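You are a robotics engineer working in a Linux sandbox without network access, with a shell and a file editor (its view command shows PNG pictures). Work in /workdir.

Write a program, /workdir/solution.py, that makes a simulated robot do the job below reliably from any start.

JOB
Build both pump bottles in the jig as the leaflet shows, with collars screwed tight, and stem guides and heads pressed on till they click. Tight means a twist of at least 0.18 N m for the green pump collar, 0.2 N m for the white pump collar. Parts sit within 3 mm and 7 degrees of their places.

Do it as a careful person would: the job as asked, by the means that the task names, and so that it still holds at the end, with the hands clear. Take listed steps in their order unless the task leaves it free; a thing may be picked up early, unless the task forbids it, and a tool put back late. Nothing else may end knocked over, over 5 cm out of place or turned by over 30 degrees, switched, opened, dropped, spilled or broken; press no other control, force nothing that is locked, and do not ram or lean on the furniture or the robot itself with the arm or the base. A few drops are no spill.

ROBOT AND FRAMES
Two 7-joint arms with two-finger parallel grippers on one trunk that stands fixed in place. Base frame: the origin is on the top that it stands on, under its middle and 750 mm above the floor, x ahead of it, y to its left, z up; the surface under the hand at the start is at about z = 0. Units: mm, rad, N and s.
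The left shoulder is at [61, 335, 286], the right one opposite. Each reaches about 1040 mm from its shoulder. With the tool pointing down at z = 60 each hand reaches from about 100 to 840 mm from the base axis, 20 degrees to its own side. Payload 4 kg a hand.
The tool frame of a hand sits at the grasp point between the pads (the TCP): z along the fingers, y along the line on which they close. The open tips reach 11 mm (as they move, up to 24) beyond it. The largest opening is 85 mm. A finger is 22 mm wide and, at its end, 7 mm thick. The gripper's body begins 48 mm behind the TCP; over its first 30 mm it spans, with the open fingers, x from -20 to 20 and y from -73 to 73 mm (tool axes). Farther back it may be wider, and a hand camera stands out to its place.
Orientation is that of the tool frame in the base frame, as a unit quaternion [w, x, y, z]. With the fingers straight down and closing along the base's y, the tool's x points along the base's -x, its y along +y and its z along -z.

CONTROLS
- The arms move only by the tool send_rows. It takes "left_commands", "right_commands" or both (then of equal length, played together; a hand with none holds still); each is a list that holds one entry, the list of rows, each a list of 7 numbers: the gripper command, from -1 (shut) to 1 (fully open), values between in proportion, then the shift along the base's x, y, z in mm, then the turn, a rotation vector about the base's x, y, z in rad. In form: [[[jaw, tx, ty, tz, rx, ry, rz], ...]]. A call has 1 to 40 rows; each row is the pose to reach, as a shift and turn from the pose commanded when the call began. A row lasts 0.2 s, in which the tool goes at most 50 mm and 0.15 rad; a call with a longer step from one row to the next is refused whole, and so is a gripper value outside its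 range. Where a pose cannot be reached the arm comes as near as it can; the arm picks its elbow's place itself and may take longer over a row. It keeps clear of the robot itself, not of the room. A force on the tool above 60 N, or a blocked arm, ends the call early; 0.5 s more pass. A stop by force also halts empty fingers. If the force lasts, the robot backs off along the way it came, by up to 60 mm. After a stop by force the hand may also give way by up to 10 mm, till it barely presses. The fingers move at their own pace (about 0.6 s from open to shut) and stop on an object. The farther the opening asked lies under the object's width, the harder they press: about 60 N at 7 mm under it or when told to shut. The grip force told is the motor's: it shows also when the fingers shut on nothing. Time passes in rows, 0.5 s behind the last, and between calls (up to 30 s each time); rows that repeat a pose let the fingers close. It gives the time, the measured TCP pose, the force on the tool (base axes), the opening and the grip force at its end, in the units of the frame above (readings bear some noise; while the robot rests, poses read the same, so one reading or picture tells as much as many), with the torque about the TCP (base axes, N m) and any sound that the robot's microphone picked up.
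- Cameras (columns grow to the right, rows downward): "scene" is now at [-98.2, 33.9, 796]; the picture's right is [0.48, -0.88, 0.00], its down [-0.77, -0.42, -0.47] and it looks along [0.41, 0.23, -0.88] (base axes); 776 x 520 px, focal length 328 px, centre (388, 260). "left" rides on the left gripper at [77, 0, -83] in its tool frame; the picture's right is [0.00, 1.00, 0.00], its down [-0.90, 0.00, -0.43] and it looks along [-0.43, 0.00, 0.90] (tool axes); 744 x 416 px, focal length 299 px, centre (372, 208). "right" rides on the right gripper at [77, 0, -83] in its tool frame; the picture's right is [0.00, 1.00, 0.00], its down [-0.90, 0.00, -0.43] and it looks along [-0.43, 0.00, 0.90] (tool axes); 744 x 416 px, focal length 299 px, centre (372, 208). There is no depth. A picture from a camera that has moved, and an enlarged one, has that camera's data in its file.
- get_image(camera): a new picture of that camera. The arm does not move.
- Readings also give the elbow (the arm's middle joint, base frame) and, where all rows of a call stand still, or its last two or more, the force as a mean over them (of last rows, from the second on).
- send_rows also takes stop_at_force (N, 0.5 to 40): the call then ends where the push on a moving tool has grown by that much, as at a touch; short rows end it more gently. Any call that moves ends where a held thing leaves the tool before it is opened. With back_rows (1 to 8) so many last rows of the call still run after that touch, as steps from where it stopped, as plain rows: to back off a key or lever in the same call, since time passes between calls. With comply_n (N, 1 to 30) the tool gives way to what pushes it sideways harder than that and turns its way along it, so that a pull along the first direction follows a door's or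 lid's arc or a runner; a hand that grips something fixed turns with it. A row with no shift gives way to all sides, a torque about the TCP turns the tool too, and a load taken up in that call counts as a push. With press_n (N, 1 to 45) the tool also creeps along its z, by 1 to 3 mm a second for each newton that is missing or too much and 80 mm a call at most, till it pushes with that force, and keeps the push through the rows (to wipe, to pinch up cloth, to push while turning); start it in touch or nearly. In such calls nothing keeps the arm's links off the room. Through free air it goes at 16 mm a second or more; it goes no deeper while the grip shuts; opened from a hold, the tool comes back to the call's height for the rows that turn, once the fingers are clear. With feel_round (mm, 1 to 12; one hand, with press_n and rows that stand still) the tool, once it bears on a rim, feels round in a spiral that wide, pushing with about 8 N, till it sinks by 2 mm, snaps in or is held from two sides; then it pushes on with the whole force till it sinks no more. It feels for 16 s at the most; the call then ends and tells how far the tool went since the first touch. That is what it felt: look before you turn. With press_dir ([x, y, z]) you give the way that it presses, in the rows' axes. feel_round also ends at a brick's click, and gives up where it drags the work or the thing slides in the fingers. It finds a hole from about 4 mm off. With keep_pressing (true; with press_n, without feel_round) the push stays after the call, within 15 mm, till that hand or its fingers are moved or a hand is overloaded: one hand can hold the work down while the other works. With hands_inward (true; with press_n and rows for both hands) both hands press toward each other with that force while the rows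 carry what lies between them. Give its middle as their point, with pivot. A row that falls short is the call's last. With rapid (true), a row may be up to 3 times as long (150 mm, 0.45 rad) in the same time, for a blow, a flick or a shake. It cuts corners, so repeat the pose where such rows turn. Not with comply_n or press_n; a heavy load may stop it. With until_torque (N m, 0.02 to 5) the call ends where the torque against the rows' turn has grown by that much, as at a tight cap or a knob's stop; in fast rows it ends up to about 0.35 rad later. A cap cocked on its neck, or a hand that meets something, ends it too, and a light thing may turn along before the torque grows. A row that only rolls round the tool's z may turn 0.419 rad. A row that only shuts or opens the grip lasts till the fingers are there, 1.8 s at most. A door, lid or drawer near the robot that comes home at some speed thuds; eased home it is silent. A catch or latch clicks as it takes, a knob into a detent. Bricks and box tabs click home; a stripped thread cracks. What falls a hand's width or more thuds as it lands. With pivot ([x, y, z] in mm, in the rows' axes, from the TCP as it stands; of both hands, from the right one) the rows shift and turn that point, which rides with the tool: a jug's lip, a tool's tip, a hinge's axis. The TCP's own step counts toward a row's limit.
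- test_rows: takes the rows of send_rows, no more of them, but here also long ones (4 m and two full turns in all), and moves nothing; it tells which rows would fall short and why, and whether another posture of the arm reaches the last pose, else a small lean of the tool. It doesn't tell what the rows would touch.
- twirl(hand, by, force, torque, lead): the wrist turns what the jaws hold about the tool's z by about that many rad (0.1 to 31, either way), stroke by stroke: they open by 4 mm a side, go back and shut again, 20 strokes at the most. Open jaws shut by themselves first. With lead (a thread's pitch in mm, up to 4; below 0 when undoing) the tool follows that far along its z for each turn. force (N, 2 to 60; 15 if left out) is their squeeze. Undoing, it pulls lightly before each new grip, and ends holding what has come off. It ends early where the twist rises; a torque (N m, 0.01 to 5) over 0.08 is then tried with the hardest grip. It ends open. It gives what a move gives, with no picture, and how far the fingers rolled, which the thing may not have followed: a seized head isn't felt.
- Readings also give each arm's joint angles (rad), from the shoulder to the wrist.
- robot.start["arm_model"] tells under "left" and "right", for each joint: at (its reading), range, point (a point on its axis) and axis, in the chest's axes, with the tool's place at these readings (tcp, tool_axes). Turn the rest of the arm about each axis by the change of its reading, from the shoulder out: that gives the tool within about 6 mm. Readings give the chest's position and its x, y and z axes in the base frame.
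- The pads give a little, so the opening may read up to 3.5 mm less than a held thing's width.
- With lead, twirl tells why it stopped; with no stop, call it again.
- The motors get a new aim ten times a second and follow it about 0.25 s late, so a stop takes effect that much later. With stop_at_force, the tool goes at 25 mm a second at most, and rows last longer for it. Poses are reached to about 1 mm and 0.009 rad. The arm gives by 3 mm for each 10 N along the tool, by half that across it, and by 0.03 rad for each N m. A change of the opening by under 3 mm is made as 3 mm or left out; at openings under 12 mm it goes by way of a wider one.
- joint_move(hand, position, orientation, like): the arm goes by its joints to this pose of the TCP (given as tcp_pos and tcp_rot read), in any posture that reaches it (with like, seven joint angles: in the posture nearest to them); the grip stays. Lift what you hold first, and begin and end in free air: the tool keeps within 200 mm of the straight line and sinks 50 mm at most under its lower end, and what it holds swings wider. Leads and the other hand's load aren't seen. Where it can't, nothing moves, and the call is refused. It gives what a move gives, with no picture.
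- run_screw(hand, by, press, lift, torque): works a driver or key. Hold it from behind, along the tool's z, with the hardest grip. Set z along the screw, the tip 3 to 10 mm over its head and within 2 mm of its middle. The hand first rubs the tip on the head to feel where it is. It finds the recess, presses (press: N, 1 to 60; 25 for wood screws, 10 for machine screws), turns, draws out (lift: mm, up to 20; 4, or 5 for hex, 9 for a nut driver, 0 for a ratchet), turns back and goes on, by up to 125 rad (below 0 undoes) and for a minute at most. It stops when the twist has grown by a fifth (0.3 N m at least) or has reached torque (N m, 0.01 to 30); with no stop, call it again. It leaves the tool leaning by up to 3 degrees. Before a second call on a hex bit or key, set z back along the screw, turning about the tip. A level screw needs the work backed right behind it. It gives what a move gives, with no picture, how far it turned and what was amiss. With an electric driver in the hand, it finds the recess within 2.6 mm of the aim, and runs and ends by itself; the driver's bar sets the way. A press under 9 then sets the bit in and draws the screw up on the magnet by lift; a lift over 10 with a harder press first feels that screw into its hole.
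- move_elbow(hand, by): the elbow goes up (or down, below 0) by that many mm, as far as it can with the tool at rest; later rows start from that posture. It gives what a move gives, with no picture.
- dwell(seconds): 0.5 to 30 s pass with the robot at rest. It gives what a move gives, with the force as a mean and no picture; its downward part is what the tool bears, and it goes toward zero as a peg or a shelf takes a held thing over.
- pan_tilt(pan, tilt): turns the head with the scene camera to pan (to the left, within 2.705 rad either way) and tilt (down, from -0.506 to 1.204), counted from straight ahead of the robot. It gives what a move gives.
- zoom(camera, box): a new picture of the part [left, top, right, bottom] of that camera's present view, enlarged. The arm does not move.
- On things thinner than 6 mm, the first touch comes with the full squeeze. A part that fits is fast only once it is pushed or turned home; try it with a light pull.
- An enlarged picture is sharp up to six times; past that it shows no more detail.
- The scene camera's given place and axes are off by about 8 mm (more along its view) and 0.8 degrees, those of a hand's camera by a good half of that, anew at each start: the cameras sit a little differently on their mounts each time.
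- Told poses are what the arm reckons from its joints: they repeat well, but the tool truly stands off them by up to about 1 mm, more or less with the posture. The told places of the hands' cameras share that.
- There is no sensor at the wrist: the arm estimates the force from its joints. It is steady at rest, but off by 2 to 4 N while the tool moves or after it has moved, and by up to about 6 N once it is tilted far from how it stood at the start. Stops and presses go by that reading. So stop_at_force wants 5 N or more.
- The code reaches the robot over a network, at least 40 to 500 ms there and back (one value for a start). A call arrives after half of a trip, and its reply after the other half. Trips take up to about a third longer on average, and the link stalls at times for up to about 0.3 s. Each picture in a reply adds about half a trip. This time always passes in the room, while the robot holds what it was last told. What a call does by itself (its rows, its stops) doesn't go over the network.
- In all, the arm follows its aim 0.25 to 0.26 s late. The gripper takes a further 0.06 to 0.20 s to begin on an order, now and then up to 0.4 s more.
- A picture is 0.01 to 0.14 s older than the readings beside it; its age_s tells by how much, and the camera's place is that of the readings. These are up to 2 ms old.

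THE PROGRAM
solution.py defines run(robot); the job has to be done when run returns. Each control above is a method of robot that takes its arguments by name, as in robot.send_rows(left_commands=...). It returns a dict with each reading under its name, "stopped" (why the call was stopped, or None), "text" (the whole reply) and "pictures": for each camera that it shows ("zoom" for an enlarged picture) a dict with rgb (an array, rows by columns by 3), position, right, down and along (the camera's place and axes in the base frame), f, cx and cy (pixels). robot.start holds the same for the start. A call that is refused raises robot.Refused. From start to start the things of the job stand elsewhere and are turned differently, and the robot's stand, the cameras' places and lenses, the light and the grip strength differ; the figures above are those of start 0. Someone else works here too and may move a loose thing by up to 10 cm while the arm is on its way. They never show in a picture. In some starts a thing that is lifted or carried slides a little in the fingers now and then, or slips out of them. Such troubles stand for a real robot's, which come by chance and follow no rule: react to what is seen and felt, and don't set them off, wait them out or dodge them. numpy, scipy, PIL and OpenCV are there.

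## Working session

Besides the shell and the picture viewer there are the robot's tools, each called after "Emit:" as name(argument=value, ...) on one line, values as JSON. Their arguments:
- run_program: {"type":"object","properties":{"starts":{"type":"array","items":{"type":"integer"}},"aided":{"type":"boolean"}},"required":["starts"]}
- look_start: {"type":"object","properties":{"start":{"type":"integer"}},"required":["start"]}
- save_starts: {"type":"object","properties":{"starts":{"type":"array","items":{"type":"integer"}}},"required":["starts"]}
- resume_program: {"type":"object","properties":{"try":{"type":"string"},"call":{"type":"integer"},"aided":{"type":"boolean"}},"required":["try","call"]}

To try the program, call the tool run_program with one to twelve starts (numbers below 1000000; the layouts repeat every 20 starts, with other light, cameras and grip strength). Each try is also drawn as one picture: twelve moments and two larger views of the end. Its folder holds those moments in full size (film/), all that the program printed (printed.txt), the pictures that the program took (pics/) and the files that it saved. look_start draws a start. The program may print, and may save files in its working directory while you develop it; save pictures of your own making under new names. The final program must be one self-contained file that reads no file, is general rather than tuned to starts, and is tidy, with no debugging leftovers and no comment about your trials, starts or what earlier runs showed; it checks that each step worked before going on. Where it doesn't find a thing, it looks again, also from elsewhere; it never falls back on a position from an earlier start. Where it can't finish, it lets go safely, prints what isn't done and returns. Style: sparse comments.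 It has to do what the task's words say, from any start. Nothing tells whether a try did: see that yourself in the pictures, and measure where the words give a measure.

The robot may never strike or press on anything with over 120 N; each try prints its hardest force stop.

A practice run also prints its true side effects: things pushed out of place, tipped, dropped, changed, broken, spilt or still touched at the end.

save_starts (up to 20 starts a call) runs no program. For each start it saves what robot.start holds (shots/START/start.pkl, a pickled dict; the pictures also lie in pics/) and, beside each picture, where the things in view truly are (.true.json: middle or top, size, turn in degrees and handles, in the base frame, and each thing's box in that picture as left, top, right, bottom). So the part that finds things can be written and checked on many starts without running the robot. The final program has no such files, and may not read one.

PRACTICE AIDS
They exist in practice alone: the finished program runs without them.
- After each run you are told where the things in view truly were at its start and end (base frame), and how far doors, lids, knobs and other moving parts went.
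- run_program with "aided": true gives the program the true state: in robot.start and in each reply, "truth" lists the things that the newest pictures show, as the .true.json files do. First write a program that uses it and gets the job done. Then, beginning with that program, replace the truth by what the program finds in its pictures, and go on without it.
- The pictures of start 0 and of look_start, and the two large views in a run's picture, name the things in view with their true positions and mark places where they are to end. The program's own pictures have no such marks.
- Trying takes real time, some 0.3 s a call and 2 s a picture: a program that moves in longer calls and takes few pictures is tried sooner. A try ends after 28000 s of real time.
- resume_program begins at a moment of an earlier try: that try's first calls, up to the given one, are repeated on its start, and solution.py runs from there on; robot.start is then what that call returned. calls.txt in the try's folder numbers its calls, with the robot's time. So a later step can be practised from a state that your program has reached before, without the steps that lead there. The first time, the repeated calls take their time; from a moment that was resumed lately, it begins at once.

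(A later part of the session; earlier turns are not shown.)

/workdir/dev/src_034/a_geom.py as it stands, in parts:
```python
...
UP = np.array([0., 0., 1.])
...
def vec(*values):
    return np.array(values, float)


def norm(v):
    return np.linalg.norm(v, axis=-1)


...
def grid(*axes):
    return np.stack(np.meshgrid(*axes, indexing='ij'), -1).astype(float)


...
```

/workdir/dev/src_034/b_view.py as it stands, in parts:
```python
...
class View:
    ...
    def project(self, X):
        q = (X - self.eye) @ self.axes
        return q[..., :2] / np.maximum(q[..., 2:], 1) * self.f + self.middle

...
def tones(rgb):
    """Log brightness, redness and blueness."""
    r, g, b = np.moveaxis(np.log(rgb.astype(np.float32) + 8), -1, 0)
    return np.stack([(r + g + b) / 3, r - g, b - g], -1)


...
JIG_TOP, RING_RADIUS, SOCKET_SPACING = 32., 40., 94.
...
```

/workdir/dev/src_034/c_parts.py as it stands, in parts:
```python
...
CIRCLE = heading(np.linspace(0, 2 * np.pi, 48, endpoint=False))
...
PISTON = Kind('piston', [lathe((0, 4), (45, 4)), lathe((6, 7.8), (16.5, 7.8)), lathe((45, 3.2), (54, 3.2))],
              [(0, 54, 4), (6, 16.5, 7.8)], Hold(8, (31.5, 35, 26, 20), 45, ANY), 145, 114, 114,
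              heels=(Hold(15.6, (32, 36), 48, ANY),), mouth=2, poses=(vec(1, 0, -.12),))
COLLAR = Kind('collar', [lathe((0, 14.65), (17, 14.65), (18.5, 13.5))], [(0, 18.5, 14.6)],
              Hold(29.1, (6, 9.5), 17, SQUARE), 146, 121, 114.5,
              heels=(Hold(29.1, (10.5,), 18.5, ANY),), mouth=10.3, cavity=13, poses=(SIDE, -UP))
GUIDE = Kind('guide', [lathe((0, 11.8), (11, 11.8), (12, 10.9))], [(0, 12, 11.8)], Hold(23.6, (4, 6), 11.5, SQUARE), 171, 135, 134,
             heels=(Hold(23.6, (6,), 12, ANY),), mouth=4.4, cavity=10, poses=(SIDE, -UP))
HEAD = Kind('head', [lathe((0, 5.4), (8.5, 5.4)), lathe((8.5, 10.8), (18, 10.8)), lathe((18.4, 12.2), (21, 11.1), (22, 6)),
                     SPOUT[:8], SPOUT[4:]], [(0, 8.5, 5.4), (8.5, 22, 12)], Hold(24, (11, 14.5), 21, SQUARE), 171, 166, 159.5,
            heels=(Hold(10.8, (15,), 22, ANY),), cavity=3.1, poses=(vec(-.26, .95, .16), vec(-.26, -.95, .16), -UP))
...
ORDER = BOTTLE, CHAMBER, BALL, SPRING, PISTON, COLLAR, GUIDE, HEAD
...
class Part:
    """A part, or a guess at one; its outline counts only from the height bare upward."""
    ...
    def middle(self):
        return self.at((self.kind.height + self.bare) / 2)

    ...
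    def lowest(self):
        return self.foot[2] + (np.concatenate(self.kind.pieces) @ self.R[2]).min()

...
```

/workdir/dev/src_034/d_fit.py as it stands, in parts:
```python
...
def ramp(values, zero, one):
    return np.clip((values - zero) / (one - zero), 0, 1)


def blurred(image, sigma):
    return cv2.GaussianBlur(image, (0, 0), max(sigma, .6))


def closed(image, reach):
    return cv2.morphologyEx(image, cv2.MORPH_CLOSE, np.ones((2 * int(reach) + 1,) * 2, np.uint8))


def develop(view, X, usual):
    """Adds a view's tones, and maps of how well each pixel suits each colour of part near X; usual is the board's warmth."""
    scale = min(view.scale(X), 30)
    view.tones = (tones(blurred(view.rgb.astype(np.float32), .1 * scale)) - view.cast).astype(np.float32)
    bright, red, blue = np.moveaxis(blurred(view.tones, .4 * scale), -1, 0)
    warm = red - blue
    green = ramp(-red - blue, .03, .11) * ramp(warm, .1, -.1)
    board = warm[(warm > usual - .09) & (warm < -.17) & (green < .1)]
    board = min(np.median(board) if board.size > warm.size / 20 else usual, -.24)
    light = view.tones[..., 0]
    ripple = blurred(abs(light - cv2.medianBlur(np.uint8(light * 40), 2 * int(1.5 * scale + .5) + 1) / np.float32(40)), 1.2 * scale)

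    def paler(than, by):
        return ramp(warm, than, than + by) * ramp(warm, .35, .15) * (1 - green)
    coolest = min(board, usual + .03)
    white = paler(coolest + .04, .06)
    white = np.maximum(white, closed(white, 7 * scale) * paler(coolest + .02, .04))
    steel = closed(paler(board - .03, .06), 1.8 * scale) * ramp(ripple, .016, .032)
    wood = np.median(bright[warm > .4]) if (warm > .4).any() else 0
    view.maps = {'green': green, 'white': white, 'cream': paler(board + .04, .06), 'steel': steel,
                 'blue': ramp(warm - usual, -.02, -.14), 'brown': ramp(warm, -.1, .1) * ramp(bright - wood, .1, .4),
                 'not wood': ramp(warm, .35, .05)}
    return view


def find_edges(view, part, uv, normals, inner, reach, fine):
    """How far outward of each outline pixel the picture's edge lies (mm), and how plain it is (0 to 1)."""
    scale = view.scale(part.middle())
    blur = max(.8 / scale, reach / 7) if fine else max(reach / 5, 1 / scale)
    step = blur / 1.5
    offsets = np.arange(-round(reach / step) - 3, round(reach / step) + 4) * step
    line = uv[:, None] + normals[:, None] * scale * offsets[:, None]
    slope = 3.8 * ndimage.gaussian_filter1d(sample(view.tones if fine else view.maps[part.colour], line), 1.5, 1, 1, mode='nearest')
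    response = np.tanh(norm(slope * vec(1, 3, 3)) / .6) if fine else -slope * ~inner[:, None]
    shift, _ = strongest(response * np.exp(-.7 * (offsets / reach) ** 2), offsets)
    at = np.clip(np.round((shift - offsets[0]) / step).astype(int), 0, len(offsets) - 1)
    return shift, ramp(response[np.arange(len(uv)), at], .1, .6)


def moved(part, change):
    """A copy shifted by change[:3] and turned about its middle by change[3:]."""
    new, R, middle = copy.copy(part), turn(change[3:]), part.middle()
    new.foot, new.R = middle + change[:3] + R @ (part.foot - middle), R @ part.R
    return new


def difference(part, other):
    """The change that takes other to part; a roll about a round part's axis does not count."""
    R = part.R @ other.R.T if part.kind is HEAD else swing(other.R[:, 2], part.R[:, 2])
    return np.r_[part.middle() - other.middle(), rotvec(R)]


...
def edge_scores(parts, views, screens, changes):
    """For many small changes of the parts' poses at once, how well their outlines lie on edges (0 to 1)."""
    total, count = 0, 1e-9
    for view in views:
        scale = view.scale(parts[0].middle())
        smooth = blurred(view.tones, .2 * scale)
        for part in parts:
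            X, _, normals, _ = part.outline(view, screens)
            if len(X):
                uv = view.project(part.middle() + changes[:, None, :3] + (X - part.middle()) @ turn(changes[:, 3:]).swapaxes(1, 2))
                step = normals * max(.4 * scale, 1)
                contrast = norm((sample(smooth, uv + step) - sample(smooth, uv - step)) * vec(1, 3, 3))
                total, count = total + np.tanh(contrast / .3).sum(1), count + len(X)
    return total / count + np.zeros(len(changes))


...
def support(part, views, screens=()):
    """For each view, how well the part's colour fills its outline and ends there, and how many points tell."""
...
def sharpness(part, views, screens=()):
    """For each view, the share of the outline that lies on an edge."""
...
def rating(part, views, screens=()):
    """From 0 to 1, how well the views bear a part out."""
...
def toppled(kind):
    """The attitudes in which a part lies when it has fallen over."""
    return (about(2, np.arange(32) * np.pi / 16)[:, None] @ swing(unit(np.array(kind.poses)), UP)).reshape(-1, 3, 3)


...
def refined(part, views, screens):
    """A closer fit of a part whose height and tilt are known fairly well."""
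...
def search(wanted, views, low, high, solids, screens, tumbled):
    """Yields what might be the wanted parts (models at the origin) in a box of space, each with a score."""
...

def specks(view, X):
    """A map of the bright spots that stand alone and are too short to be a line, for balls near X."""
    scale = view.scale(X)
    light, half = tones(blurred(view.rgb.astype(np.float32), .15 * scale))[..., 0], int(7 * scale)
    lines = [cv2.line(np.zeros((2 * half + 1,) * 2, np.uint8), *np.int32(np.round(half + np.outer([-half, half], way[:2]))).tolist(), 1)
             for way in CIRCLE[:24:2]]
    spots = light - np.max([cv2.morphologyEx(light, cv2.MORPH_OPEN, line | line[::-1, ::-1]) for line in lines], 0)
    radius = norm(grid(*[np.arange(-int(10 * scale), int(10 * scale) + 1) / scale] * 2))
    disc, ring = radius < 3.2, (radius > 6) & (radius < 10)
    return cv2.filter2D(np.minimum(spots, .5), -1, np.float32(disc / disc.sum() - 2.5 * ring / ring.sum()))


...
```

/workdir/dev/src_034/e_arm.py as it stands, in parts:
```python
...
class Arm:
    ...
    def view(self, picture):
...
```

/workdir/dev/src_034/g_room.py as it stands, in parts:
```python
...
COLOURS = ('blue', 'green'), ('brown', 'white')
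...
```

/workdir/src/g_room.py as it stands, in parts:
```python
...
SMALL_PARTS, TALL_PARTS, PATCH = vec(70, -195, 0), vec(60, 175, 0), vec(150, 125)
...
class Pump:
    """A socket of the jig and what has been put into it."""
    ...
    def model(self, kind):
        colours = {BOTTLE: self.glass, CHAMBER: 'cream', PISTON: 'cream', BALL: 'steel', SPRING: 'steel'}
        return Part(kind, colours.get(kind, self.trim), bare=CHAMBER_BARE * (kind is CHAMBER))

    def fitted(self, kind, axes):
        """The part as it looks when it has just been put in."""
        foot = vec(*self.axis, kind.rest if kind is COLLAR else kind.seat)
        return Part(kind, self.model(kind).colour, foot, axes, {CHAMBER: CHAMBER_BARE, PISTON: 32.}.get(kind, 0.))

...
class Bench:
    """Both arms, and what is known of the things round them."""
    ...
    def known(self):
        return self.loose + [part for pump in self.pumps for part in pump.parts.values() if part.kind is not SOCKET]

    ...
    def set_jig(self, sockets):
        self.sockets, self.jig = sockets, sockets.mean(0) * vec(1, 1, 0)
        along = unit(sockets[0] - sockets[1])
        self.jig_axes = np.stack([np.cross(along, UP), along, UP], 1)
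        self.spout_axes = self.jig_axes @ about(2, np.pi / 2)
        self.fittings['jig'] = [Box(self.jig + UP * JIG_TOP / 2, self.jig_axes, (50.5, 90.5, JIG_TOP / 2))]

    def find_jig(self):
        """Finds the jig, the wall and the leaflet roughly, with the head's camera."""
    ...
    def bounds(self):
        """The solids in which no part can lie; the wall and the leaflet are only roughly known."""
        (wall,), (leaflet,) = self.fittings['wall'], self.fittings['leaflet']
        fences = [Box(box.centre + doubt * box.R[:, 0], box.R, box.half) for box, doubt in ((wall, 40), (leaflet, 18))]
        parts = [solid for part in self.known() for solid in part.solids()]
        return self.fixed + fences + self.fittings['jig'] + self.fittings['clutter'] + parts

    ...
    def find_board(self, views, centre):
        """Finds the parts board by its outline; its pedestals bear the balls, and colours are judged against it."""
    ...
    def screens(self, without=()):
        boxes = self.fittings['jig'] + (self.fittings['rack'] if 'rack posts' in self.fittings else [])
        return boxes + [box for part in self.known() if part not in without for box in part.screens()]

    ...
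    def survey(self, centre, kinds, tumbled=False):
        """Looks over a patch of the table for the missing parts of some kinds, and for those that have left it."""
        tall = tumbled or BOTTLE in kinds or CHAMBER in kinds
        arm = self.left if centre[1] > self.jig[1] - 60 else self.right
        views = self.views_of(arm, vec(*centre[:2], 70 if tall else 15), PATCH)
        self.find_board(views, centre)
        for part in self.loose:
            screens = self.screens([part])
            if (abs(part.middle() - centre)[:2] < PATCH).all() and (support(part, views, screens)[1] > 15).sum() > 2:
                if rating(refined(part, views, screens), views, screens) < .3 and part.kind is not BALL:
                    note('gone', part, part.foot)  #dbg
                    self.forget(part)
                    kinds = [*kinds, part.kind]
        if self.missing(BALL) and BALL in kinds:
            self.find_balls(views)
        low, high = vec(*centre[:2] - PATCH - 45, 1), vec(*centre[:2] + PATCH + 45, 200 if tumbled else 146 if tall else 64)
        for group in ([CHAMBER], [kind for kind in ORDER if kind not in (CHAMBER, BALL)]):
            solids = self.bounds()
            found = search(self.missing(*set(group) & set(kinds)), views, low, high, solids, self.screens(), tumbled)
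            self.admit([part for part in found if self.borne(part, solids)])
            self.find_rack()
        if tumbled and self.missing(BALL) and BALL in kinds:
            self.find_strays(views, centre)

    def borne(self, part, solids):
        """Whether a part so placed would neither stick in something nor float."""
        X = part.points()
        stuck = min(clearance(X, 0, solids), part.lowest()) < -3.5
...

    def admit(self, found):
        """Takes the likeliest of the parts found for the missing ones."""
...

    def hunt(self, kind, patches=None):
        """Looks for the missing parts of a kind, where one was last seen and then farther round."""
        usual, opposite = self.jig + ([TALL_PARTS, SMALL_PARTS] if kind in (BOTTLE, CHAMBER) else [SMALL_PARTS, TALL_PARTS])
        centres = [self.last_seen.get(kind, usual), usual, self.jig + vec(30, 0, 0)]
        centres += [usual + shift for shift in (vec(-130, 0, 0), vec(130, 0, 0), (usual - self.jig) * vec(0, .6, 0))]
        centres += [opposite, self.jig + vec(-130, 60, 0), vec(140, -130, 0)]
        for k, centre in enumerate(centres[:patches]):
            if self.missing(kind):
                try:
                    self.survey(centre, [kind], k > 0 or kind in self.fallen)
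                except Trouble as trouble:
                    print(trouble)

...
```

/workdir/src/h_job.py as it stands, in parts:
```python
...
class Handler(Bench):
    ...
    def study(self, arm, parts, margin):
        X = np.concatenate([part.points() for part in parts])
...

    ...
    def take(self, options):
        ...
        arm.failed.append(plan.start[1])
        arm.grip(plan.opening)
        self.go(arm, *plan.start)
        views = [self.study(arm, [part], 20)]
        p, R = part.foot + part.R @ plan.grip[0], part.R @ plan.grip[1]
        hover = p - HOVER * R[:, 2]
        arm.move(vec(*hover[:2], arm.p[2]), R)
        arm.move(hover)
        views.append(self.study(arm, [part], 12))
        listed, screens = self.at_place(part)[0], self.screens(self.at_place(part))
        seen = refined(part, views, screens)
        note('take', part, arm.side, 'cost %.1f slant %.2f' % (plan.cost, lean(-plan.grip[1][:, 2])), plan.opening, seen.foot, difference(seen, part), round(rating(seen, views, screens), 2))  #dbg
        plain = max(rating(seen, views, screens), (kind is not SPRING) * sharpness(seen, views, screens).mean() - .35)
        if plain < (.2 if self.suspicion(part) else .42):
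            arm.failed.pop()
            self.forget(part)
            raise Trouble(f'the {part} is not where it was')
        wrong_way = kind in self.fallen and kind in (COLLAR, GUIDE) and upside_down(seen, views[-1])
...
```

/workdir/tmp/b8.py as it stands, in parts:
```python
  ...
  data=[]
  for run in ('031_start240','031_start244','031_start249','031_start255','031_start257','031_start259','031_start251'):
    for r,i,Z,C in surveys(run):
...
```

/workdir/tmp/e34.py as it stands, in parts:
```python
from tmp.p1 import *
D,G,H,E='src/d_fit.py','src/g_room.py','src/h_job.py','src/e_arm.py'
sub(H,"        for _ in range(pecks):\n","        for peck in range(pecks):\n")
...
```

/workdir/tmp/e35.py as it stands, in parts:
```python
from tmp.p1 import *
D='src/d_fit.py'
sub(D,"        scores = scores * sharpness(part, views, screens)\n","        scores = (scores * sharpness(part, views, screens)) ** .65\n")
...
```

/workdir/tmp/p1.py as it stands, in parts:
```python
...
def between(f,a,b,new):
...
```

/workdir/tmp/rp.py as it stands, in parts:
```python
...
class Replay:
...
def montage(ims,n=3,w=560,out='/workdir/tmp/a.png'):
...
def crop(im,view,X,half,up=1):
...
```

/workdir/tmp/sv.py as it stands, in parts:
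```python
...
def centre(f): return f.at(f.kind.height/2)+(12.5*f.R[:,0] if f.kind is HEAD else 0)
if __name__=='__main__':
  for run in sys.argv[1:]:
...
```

```bash
cd /workdir && cat tmp/sv2.py | head -50; cat > tmp/b27.py <<'E'
from tmp.rp import *
import tmp.rp as m
from tmp.sim import Dry
m.note=lambda *a:None
def setup(run,Z,upto):
    r=Replay(run); r.view(Z[0]); s=int(run.split('start')[1])
    d=Dry(s%20); d.start=r.start; d.s=dict(r.start); j=Bench(d); j.find_jig(); j.set_jig(r.sockets)
    j.pumps=[Pump(g,t,k) for (g,t),k in zip(COLOURS,j.sockets)]
    for p,n in zip(j.pumps,upto):
        p.parts.update({k:p.fitted(k,j.spout_axes) for k in ORDER[:n]})
        if COLLAR in p.parts: p.parts[COLLAR].foot[2]=COLLAR.seat
    return r,j,[develop(r.view(i),j.jig+70*UP,-.29) for i in Z]
if __name__=='__main__':
  for run,Z,upto,kinds in (('034_start404',(517,519,521,523),(7,6),(GUIDE,PISTON,COLLAR,HEAD)),('031_start259',(766,768,770,772),(8,7),(HEAD,PISTON,GUIDE))):
    r,j,V=setup(run,Z,upto); screens=j.screens(); solids=j.bounds()
    places=j.jig+grid(np.arange(-50,51,2),np.arange(-90,91,2),[JIG_TOP]).reshape(-1,3)@j.jig_axes.T
    places=places[cdist(places,j.sockets).min(1)>33]
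    for kind in kinds:
        t=time.time(); G=[]; model=j.pumps[1].model(kind)
        for R in [np.eye(3),*toppled(kind)]:
            part=Part(kind,model.colour,j.jig,R)
            part=moved(part,np.r_[(j.jig-part.middle())[:2],JIG_TOP-part.lowest(),0,0,0])
            ch=np.c_[places-j.jig-JIG_TOP*UP,0*places]
            if any(norm(difference(g,part)[3:])<.1 for _,g in G): continue
            sc=edge_scores([part],V,(),ch); G.append((sc.max(),moved(part,ch[sc.argmax()])))
        print(run,kind.name,len(G),round(time.time()-t))
        for s,g in sorted(G,key=lambda g:-g[0])[:4]:
            p=refined(g,V,screens); print('   %.2f'%s,p.middle()-j.jig,p.R[:,2],sharpness(p,V,screens),support(p,V,screens)[1],round(rating(p,V,screens),2),j.borne(p,solids))
E
python3 -m tmp.b27
```

```text
# survey of recorded runs: warmth, scores of true parts, best false candidates
from tmp.sv import *
import tmp.sv as S
for run in sys.argv[1:]:
    m.note=lambda *a:None
    allf=[]
    orig=Bench.admit
    def admit(s,found): allf.extend(found); orig(s,found)
    Bench.admit=admit
    r,j=surveyed(run); Bench.admit=orig
    false={}
    for f in allf:
        if not any(overlap(f,o) or overlap(o,f) for o in j.loose): false[str(f)]=max(false.get(str(f),0),f.score)
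    low=sorted((round(p.score,2),str(p)) for p in j.loose if p.kind is not BALL and (p.score<.65 or p.kind is BOTTLE))
    print(run[-3:],len(j.loose),'%.2f'%j.warmth,' '.join(f'{n} {s}' for s,n in low),'| false',{k:round(float(v),2) for k,v in false.items() if v>.2},flush=True)
034_start404 guide 34 5
   0.73 [33.54 17.86 37.99] [-0.  0. -1.] [0.74 0.77 0.8  0.77] [59. 58. 44. 30.] 0.39 True
   0.66 [33.8 42.8 43.8] [-1.    0.01 -0.  ] [0.66 0.71 0.63 0.21] [55. 56. 57. 25.] 0.17 True
   0.64 [34.63 47.66 43.8 ] [-0.98 -0.22  0.  ] [0.66 0.57 0.51 0.36] [55. 57. 52. 24.] 0.22 True
   0.64 [33.07 42.27 43.79] [-0.98  0.19 -0.  ] [0.75 0.73 0.64 0.19] [43. 49. 44. 24.] 0.16 True
034_start404 piston 33 4
   0.64 [34.21 35.   38.49] [ 0.19  0.97 -0.12] [0.6  0.66 0.54 0.37] [51. 59. 54. 17.] 0.2 True
   0.62 [16.55 12.54 38.49] [-0.98 -0.18 -0.12] [0.47 0.45 0.44 0.68] [50. 39. 37. 30.] 0.09 True
   0.62 [35.51 36.26 38.49] [ 0.01  0.99 -0.12] [0.66 0.59 0.55 0.49] [56. 62. 64. 19.] 0.18 True
   0.59 [ 23.54 -74.85  38.49] [ 0.55  0.82 -0.12] [0.46 0.51 0.69 0.51] [59. 38. 25. 43.] 0.17 True
034_start404 collar 34 6
   0.55 [31.42 23.65 46.65] [ 0.94  0.35 -0.  ] [0.56 0.41 0.59 0.59] [59. 54. 44. 27.] 0.21 False
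   0.55 [35.22 81.15 46.65] [-0. -1.  0.] [0.22 0.49 0.64 0.41] [56. 67. 64. 26.] 0.28 True
   0.55 [32.77 25.07 46.65] [ 1.    0.01 -0.  ] [0.45 0.39 0.49 0.63] [60. 53. 46. 32.] 0.2 False
   0.55 [30.78 23.82 46.65] [-0.93 -0.36  0.  ] [0.57 0.42 0.56 0.57] [58. 50. 43. 31.] 0.22 False
034_start404 head 97 12
   0.63 [30.16 18.69 43.06] [0.98 0.07 0.16] [0.58 0.64 0.49 0.5 ] [67. 77. 66. 37.] 0.19 True
   0.63 [29.86 19.89 43.06] [0.95 0.27 0.16] [0.59 0.6  0.63 0.67] [66. 72. 67. 29.] 0.29 True
   0.62 [32.21 19.04 43.06] [-0.95  0.27  0.16] [0.56 0.6  0.67 0.63] [71. 80. 63. 25.] 0.31 True
   0.60 [30.64 20.75 43.  ] [-0. -0. -1.] [0.59 0.61 0.63 0.62] [65. 67. 51. 22.] 0.17 True
031_start259 head 97 11
   0.61 [-40.04   6.17  43.  ] [-0. -0. -1.] [0.94 0.67 0.78 0.81] [ 8. 58. 67. 76.] 0.47 True
   0.61 [-40.41   6.14  43.  ] [-0. -0. -1.] [1.   0.64 0.54 0.62] [ 8. 61. 48. 56.] 0.4 True
   0.60 [-40.12   6.2   42.99] [-0.  0. -1.] [1.   0.7  0.61 0.44] [ 8. 60. 73. 73.] 0.44 True
   0.59 [ 29.51 -39.65  43.06] [ 0.96 -0.25  0.16] [0.46 0.47 0.44 0.68] [69. 61. 34. 16.] 0.15 False
031_start259 piston 33 3
   0.62 [ 17.06 -79.9   38.49] [ 0.7   0.7  -0.12] [0.59 0.46 0.5  0.56] [57. 36. 14. 46.] 0.24 True
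   0.59 [ 22.73 -76.27  38.49] [ 0.56  0.82 -0.12] [0.56 0.49 0.48 0.5 ] [55. 39. 19. 40.] 0.2 True
   0.59 [ -8.54 -75.28  59.  ] [-0. -0.  1.] [0.39 0.   0.   0.38] [20.  0.  0. 21.] 0.31 False
   0.59 [ 34.57 -58.39  38.49] [-0.55 -0.83 -0.12] [0.49 0.59 0.32 0.46] [58. 47. 37. 32.] 0.2 True
031_start259 guide 34 3
   0.65 [33.85 44.05 43.8 ] [-0.98 -0.2   0.  ] [0.79 0.49 0.24 0.76] [56. 51. 33. 17.] 0.21 True
   0.62 [ 15.94 -76.76  43.8 ] [-0.57  0.82 -0.  ] [0.6  0.39 0.   0.57] [40. 24.  0. 38.] 0.24 True
   0.62 [ 23.83 -60.8   43.8 ] [-0.83  0.55  0.  ] [0.71 0.72 0.69 0.53] [25. 16. 15.  5.] 0.42 False
   0.61 [ 20.54 -74.17  43.79] [-0.71  0.71  0.  ] [0.58 0.46 0.86 0.53] [42. 27.  9. 38.] 0.24 True
```

```bash
cd /workdir && python3 - <<'E'
from tmp.p1 import *
f='src/d_fit.py'
sub(f,'''def develop(view, X, usual):''','''def relief(light, reach):
    """How much brighter each pixel is than those round it."""
    return light - cv2.medianBlur(np.uint8(light * 40), 2 * int(reach + .5) + 1) / np.float32(40)


def develop(view, X, usual):''')
sub(f,'''    light = view.tones[..., 0]
    ripple = blurred(abs(light - cv2.medianBlur(np.uint8(light * 40), 2 * int(1.5 * scale + .5) + 1) / np.float32(40)), 1.2 * scale)
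''','''    ripple = blurred(abs(relief(view.tones[..., 0], 1.5 * scale)), 1.2 * scale)
''')
sub(f,'''def find_edges(view, part,''','''def discount_jig(view, jig):
    """In front of the pale jig, only what is pinker than it counts as white, and only what is brighter as cream."""
    corners = view.project(jig.centre + grid(*np.outer(jig.half + 1, [-1, 1])).reshape(-1, 3) @ jig.R.T)
    ground = cv2.fillConvexPoly(np.zeros_like(view.maps['white']), cv2.convexHull(np.int32(corners)), 1)
    scale = min(view.scale(jig.centre), 8)
    light, red, blue = np.moveaxis(blurred(view.tones, .6 * scale), -1, 0)
    brighter = cv2.dilate(relief(light, 11 * scale), np.ones((2 * int(scale) + 1,) * 2, np.uint8))
    view.maps['white'] *= 1 - ground * ramp(red + blue, .04, .01)
    view.maps['cream'] *= 1 - ground * ramp(brighter, .12, .04)
    return view


def find_edges(view, part,''')
sub('src/g_room.py','''        self.find_board(views, centre)
''','''        self.find_board(views, centre)
        views = [discount_jig(view, *self.fittings['jig']) for view in views]
''')
sub('src/h_job.py','''        views.append(self.study(arm, [part], 12))
        listed''','''        views = [discount_jig(view, *self.fittings['jig']) for view in (*views, self.study(arm, [part], 12))]
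        listed''')
E
cat > tmp/b28.py <<'E'
from tmp.b27 import *
ims=[]
for run,Z,upto,kinds in (('034_start404',(517,519,521,523),(7,6),(GUIDE,PISTON,COLLAR,HEAD)),('034_start404',(535,537,539,541),(7,6),(GUIDE,)),('031_start259',(766,768,770,772),(8,7),(HEAD,PISTON,GUIDE))):
    r,j,V=setup(run,Z,upto); screens=j.screens(); solids=j.bounds()
    V=[discount_jig(v,*j.fittings['jig']) for v in V]
    for v in V[:1]: ims+=[crop(im,v,j.jig+32*UP,110) for im in (v.rgb,*[np.uint8(np.repeat(v.maps[c][...,None],3,2)*255) for c in ('white','cream')])]
    for kind in kinds:
        model=j.pumps[1].model(kind); c=j.jig
        F=[p for p in search([model],V,vec(*c[:2]-PATCH-45,1),vec(*c[:2]+PATCH+45,200),solids,screens,True) if j.borne(p,solids)]
        print(run,kind.name)
        for p in sorted(F,key=lambda p:-p.score)[:3]: print('   %.2f'%p.score,p.middle()-j.jig,p.R[:,2],sharpness(p,V,screens),support(p,V,screens)[0])
montage(ims,3,400)
E
python3 -m tmp.b28
```

```text
034_start404 guide
034_start404 piston
   0.37 [44.66 30.98 38.5 ] [ 0.07  0.99 -0.12] [0.34 0.28 0.33 0.5 ] [0.39 0.27 0.45 0.43]
   0.37 [46.01 32.51 38.5 ] [-0.05  0.99 -0.12] [0.35 0.25 0.4  0.36] [0.43 0.35 0.5  0.33]
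   0.37 [46.17 21.23 38.5 ] [ 0.    0.99 -0.12] [0.36 0.18 0.46 0.27] [0.49 0.39 0.57 0.26]
034_start404 collar
   0.05 [-180.75   22.05  136.58] [-0.61  0.67 -0.42] [0.07 0.36 0.   0.  ] [0.13 0.2  0.   0.  ]
034_start404 head
   0.08 [-181.11   14.22  131.98] [ 0.5   0.06 -0.86] [0.12 0.35 0.   0.  ] [0.21 0.24 0.   0.  ]
   0.07 [-156.94   49.02   64.9 ] [-0.91  0.32  0.25] [0.   0.21 0.17 0.23] [0.12 0.2  0.12 0.16]
   0.05 [-186.65   17.03  124.95] [-0.58  0.78  0.23] [0.1  0.33 0.63 0.  ] [0.14 0.18 0.66 0.  ]
034_start404 guide
031_start259 head
   0.76 [-40.34   6.15  43.  ] [-0. -0. -1.] [0.99 0.68 0.78 0.8 ] [0.96 0.72 0.71 0.9 ]
   0.76 [-40.34   6.15  43.  ] [-0. -0. -1.] [0.99 0.68 0.78 0.8 ] [0.96 0.72 0.71 0.9 ]
   0.60 [-40.35   6.18  42.84] [-0.02 -0.02 -1.  ] [0.98 0.67 0.77 0.8 ] [0.95 0.73 0.74 0.9 ]
031_start259 piston
   0.48 [-39.03  -7.26  38.49] [ 0.4  -0.91 -0.12] [0.94 0.43 0.55 0.5 ] [0.87 0.37 0.5  0.48]
   0.48 [-39.04  -7.17  38.49] [ 0.39 -0.91 -0.12] [0.94 0.42 0.56 0.49] [0.87 0.37 0.51 0.48]
   0.47 [-38.81  -7.2   38.49] [ 0.38 -0.92 -0.12] [0.97 0.44 0.58 0.47] [0.91 0.36 0.54 0.45]
031_start259 guide
   -0.16 [-174.48   29.07  170.08] [-0.35  0.93  0.  ] [0.03 0.2  0.   0.  ] [0. 0. 0. 0.]
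```

View /workdir/tmp/a.png

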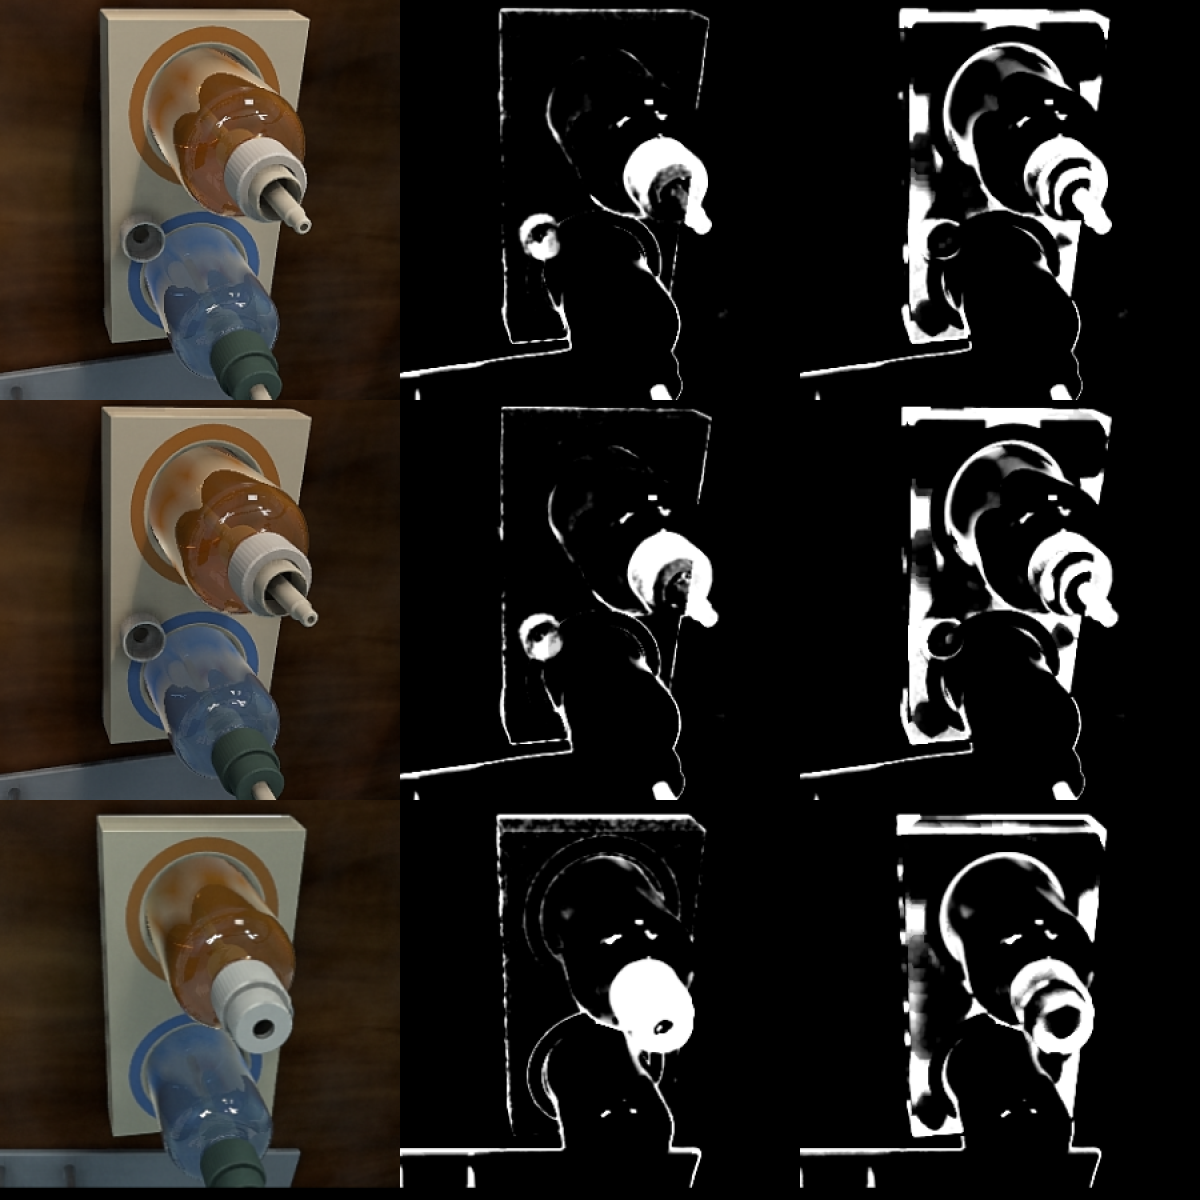

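```bash
cd /workdir && grep -n "discount_jig\|def relief" src/*.py
```

```text
src/d_fit.py:15:def relief(light, reach):
src/d_fit.py:44:def discount_jig(view, jig):
src/g_room.py:226:        views = [discount_jig(view, *self.fittings['jig']) for view in views]
src/h_job.py:74:        views = [discount_jig(view, *self.fittings['jig']) for view in (*views, self.study(arm, [part], 12))]
```

```bash
cd /workdir && python3 - <<'E'
from tmp.p1 import *
f='src/d_fit.py'
sub(f,'''def relief(light, reach):
    """How much brighter each pixel is than those round it."""
    return light - cv2.medianBlur(np.uint8(light * 40), 2 * int(reach + .5) + 1) / np.float32(40)


''','')
sub(f,'''    ripple = blurred(abs(relief(view.tones[..., 0], 1.5 * scale)), 1.2 * scale)
''','''    light = view.tones[..., 0]
    ripple = blurred(abs(light - cv2.medianBlur(np.uint8(light * 40), 2 * int(1.5 * scale + .5) + 1) / np.float32(40)), 1.2 * scale)
''')
between(f,"    brighter = cv2.dilate(","    return view\n\n\ndef find_edges",'''    pale = view.maps['cream'] * ground + 1e-4
    brighter = light - blurred(light * pale, 8 * scale) / blurred(pale, 8 * scale)
    for colour, standing_out, gap in (('white', ramp(red + blue, .01, .04), 7), ('cream', ramp(brighter, .02, .09), 2)):
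        broad = -closed(-standing_out * view.maps[colour], .8 * scale)
        view.maps[colour] = np.where(ground, closed(broad, gap * scale), view.maps[colour])
''')
E
sed -i 's/for v in V\[:1\]/for v in V[:4:(1 if Z[0]==517 else 4)]/; s/montage(ims,3,400)/montage(ims,6,280)/' tmp/b28.py; python3 -m tmp.b28
```

```text
034_start404 guide
   0.50 [34.09 18.09 38.01] [0. 0. 1.] [0.52 0.58 0.54 0.6 ] [0.37 0.34 0.36 0.71]
   0.34 [33.95 17.64 35.92] [0.05 0.03 1.  ] [0.51 0.62 0.54 0.69] [0.53 0.36 0.36 0.56]
034_start404 piston
   0.38 [44.81 -7.75 38.49] [ 0.09  0.99 -0.12] [0.32 0.18 0.51 0.44] [0.59 0.42 0.53 0.15]
   0.36 [44.76 20.39 38.49] [ 0.1  -0.99 -0.12] [0.35 0.32 0.45 0.4 ] [0.42 0.31 0.41 0.26]
   0.36 [43.47 62.46 38.5 ] [ 0.1  -0.99 -0.12] [0.23 0.3  0.31 0.57] [0.38 0.29 0.55 0.36]
034_start404 collar
   0.05 [-180.75   22.05  136.58] [-0.61  0.67 -0.42] [0.07 0.36 0.   0.  ] [0.13 0.2  0.   0.  ]
034_start404 head
   0.08 [-181.11   14.22  131.98] [ 0.5   0.06 -0.86] [0.12 0.35 0.   0.  ] [0.21 0.24 0.   0.  ]
   0.07 [-156.94   49.02   64.9 ] [-0.91  0.32  0.25] [0.   0.21 0.17 0.23] [0.12 0.2  0.12 0.16]
   0.05 [-186.65   17.03  124.95] [-0.58  0.78  0.23] [0.1  0.33 0.63 0.  ] [0.14 0.18 0.66 0.  ]
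034_start404 guide
031_start259 head
   0.72 [-40.33   6.15  43.  ] [-0. -0. -1.] [0.99 0.68 0.78 0.8 ] [0.95 0.56 0.66 0.84]
   0.72 [-40.33   6.15  43.  ] [-0. -0. -1.] [0.99 0.68 0.78 0.8 ] [0.95 0.56 0.66 0.84]
   0.72 [-40.33   6.15  43.  ] [-0. -0. -1.] [0.99 0.68 0.78 0.8 ] [0.95 0.56 0.66 0.84]
031_start259 piston
   0.15 [-162.15   39.61  102.91] [ 0.13 -0.11  0.99] [0.   0.4  0.16 0.41] [0.   0.4  0.05 0.36]
   0.13 [-162.39   39.32   81.01] [ 0.16 -0.1   0.98] [0.   0.41 0.17 0.37] [0.   0.41 0.   0.39]
   0.10 [-163.24   40.61   75.77] [ 0.08 -0.11 -0.99] [0.   0.29 0.13 0.33] [0.   0.26 0.06 0.31]
031_start259 guide
   0.66 [-40.23   5.87  38.01] [ 0. -0.  1.] [0.99 0.55 0.62 0.56] [0.97 0.73 0.65 0.82]
   0.62 [-40.81   6.27  38.02] [ 0. -0. -1.] [0.94 0.71 0.68 0.5 ] [0.89 0.55 0.51 0.69]
   0.61 [-40.85   6.35  38.02] [ 0. -0. -1.] [0.94 0.7  0.68 0.51] [0.88 0.55 0.51 0.69]
```

View /workdir/tmp/a.png

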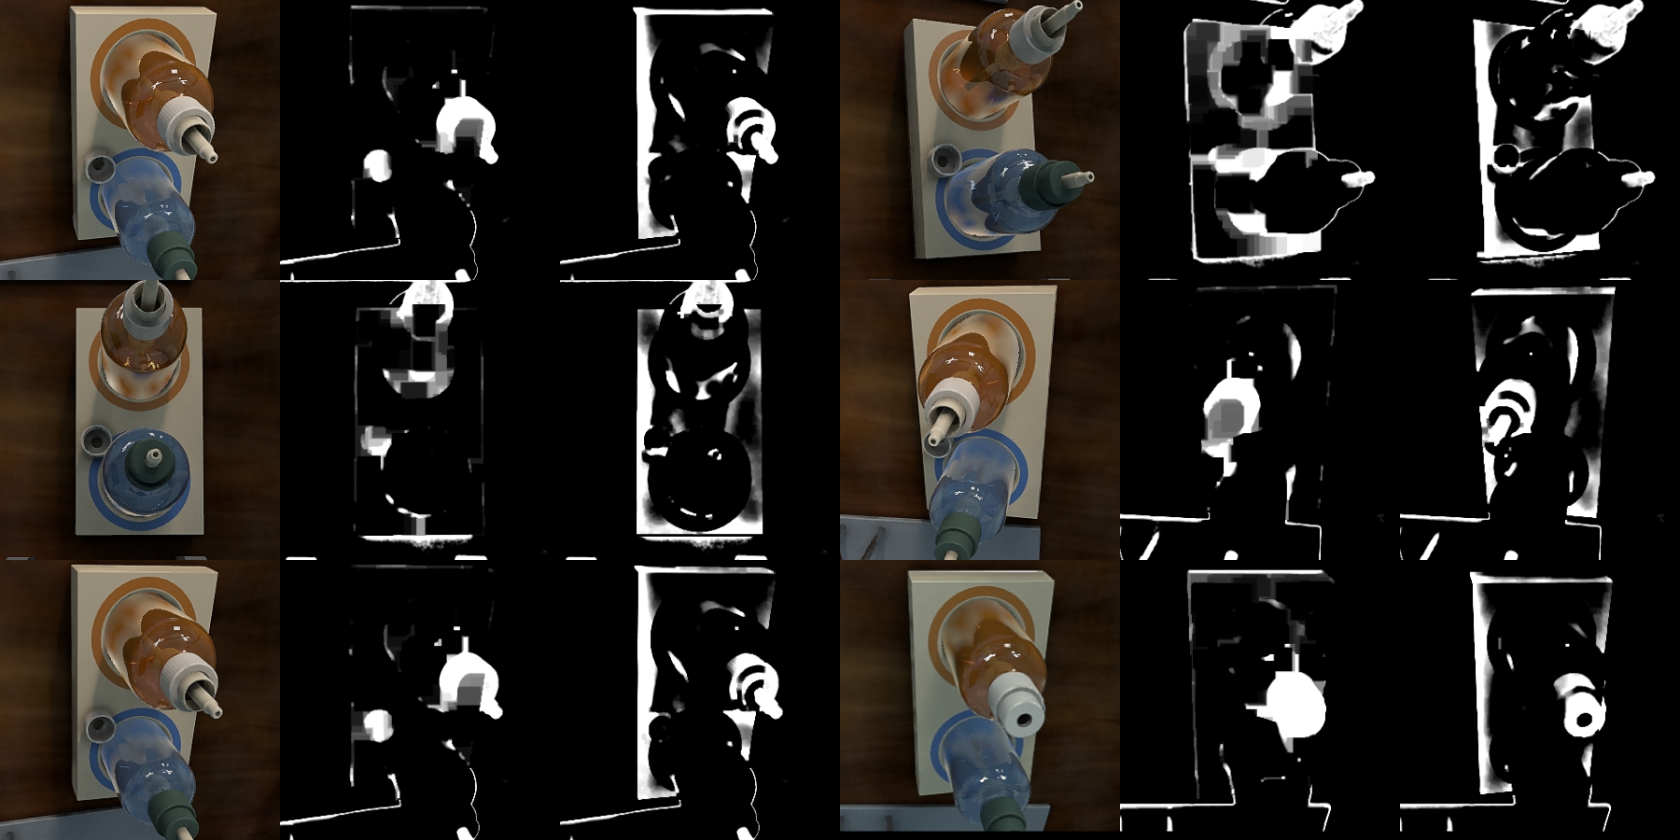

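```bash
cd /workdir && python3 - <<'E'
from tmp.p1 import *
f='src/d_fit.py'
between(f,"def discount_jig(view, jig):","def find_edges(view, part,","")
sub('src/g_room.py','''        views = [discount_jig(view, *self.fittings['jig']) for view in views]
''','')
sub('src/h_job.py','''        views = [discount_jig(view, *self.fittings['jig']) for view in (*views, self.study(arm, [part], 12))]
''','''        views.append(self.study(arm, [part], 12))
''')
sub(f,"total, count = total + np.tanh(contrast / .3).sum(1), count + len(X)","total, count = total + np.nan_to_num(np.tanh(contrast / .3), nan=.3).sum(1), count + len(X)")
sub(f,'''def specks(view, X):''','''def blanked(view, lines, bodies):
    """A copy of a view without the outlines of some convex sets of points, and without the whole of some others."""
    view, blank = copy.copy(view), np.zeros((view.height, view.width), np.uint8)
    for k, X in enumerate(lines + bodies):
        corners = cv2.convexHull(np.int32(np.round(view.project(X))))
        cv2.polylines(blank, [corners], True, 1, max(int(view.scale(X[0])), 1))
        if k >= len(lines):
            cv2.fillConvexPoly(blank, corners, 1)
    view.tones = np.where(blank[..., None], np.float32(np.nan), view.tones)
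    return view


def outlined(model, views, places, count):
    """The poses at rest on some places of a level in which a part's outline lies best on edges, whatever its colour."""
    centre, guesses = places.mean(0), []
    changes = np.c_[places - centre, np.zeros(places.shape)]
    for R in (np.eye(3), *toppled(model.kind)):
        part = Part(model.kind, model.colour, R=R)
        part.foot = centre - vec(*part.middle()[:2], part.lowest())
        if all(norm(difference(part, other)[3:]) > .1 for _, other in guesses):
            scores = edge_scores([part], views, (), changes)
            guesses.append((scores.max(), moved(part, changes[scores.argmax()])))
    return [guess for _, guess in sorted(guesses, key=lambda pair: -pair[0])[:count]]


def specks(view, X):''')
f='src/g_room.py'
sub(f,'''    def hunt(self, kind, patches=None):''','''    def find_on_jig(self, views, model):
        """Looks for a pale part on the pale jig, by the edges that the jig and the pumps do not account for."""
        lines = [self.jig + grid([-50, 50], [-90, 90], heights).reshape(-1, 3) @ self.jig_axes.T for heights in ([JIG_TOP], [0, JIG_TOP])]
        lines += [socket + radius * CIRCLE for socket in self.sockets for radius in (RING_RADIUS, 33, 30)]
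        bodies = [part.foot + piece @ part.R.T for part in self.known() for piece in part.kind.pieces]
        blanks, screens = [blanked(view, lines, bodies) for view in views], self.screens()
        places = self.jig + grid(np.arange(-50, 51, 2), np.arange(-90, 91, 2), [JIG_TOP]).reshape(-1, 3) @ self.jig_axes.T
        found = [refined(guess, views, screens) for guess in outlined(model, blanks, places[cdist(places, self.sockets).min(1) > 32], 8)]
        for part in found:
            part.score = edge_scores([part], blanks, (), np.zeros((1, 6)))[0]
        self.admit([part for part in found if self.borne(part, self.bounds())])

    def hunt(self, kind, patches=None):''')
E
cat > tmp/b28.py <<'E'
from tmp.b27 import *
ims=[]
B=m.blanked
def bl(v,l,b):
    o=B(v,l,b); im=v.rgb.copy(); im[np.isnan(o.tones[...,0])]=(255,0,0)
    if len(ims)<8 and kind is kinds[0]: ims.append(crop(im,v,j.jig+32*UP,110))
    return o
m.blanked=bl
for run,Z,upto,kinds in (('034_start404',(517,519,521,523),(7,6),(GUIDE,PISTON,COLLAR,HEAD)),('031_start259',(766,768,770,772),(8,7),(HEAD,PISTON,GUIDE)),('034_start404',(535,537,539,541),(7,6),(GUIDE,))):
    r,j,V=setup(run,Z,upto); screens=j.screens()
    for kind in kinds:
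        j.loose=[]; j.admit=lambda f:setattr(j,'found',f); t=time.time(); j.find_on_jig(V,j.pumps[1].model(kind))
        print(run,kind.name,round(time.time()-t))
        for p in sorted(j.found,key=lambda p:-p.score)[:3]: print('   %.2f'%p.score,p.middle()-j.jig,p.R[:,2],sharpness(p,V,screens))
montage(ims,4,350)
E
python3 -m tmp.b28
```

```text
034_start404 guide 5
   0.48 [33.54 17.86 37.99] [-0.  0. -1.] [0.74 0.77 0.8  0.77]
   0.45 [35.18 19.83 43.81] [-0.99  0.17  0.  ] [0.45 0.55 0.54 0.35]
   0.43 [33.82 17.56 43.8 ] [-0.84  0.55 -0.  ] [0.56 0.52 0.61 0.32]
034_start404 piston 4
   0.43 [45.89 88.15 38.5 ] [-0.97  0.2  -0.12] [0.68 0.49 0.39 0.43]
   0.41 [47.29 88.59 38.5 ] [-0.92  0.36 -0.12] [0.56 0.45 0.38 0.29]
   0.40 [47.44 93.97 38.49] [ 0.99 -0.01 -0.12] [0.47 0.43 0.37 0.52]
034_start404 collar 6
   0.41 [32.16 23.55 46.65] [-0.99  0.15  0.  ] [0.42 0.45 0.42 0.75]
   0.41 [35.62 23.91 46.65] [ 0.92 -0.4   0.  ] [0.3  0.44 0.58 0.54]
   0.40 [32.61 23.41 46.65] [ 0.98 -0.18 -0.  ] [0.45 0.34 0.48 0.71]
034_start404 head 14
   0.42 [ 51.69 -91.18  43.06] [-0.32 -0.93  0.16] [0.15 0.56 0.57 0.17]
   0.40 [45.29 82.61 43.  ] [-0.  0. -1.] [0.49 0.29 0.25 0.54]
   0.40 [51.46 81.79 43.  ] [-0. -0. -1.] [0.46 0.28 0.28 0.46]
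031_start259 head 11
   0.47 [-40.04   6.17  43.  ] [-0. -0. -1.] [0.94 0.67 0.78 0.81]
   0.45 [-41.42   5.62  43.  ] [-0.  0. -1.] [1.   0.6  0.68 0.73]
   0.39 [-39.95   5.99  43.  ] [ 0. -0. -1.] [0.3  0.64 0.43 0.46]
031_start259 piston 3
   0.43 [48.04 87.76 38.49] [-0.83  0.55 -0.12] [0.57 0.36 0.34 0.44]
   0.41 [-42.98   4.13  59.  ] [0. 0. 1.] [0.49 0.61 0.49 0.39]
   0.38 [-37.11 -11.06  38.49] [ 0.39 -0.91 -0.12] [0.99 0.43 0.67 0.47]
031_start259 guide 5
   0.45 [-41.06   6.82  38.01] [ 0. -0. -1.] [0.95 0.7  0.65 0.52]
   0.43 [-39.36   5.41  43.79] [ 0.53 -0.85 -0.  ] [0.94 0.62 0.5  0.48]
   0.43 [-39.45   4.38  43.8 ] [ 0.38 -0.92 -0.  ] [0.92 0.58 0.6  0.39]
034_start404 guide 4
   0.49 [33.66 17.71 37.99] [-0.  0. -1.] [0.74 0.76 0.75 0.82]
   0.47 [34.41 20.3  43.8 ] [-1.  0.  0.] [0.52 0.62 0.65 0.35]
   0.45 [30.58 17.51 43.8 ] [-0.53 -0.85 -0.  ] [0.46 0.48 0.76 0.75]
```

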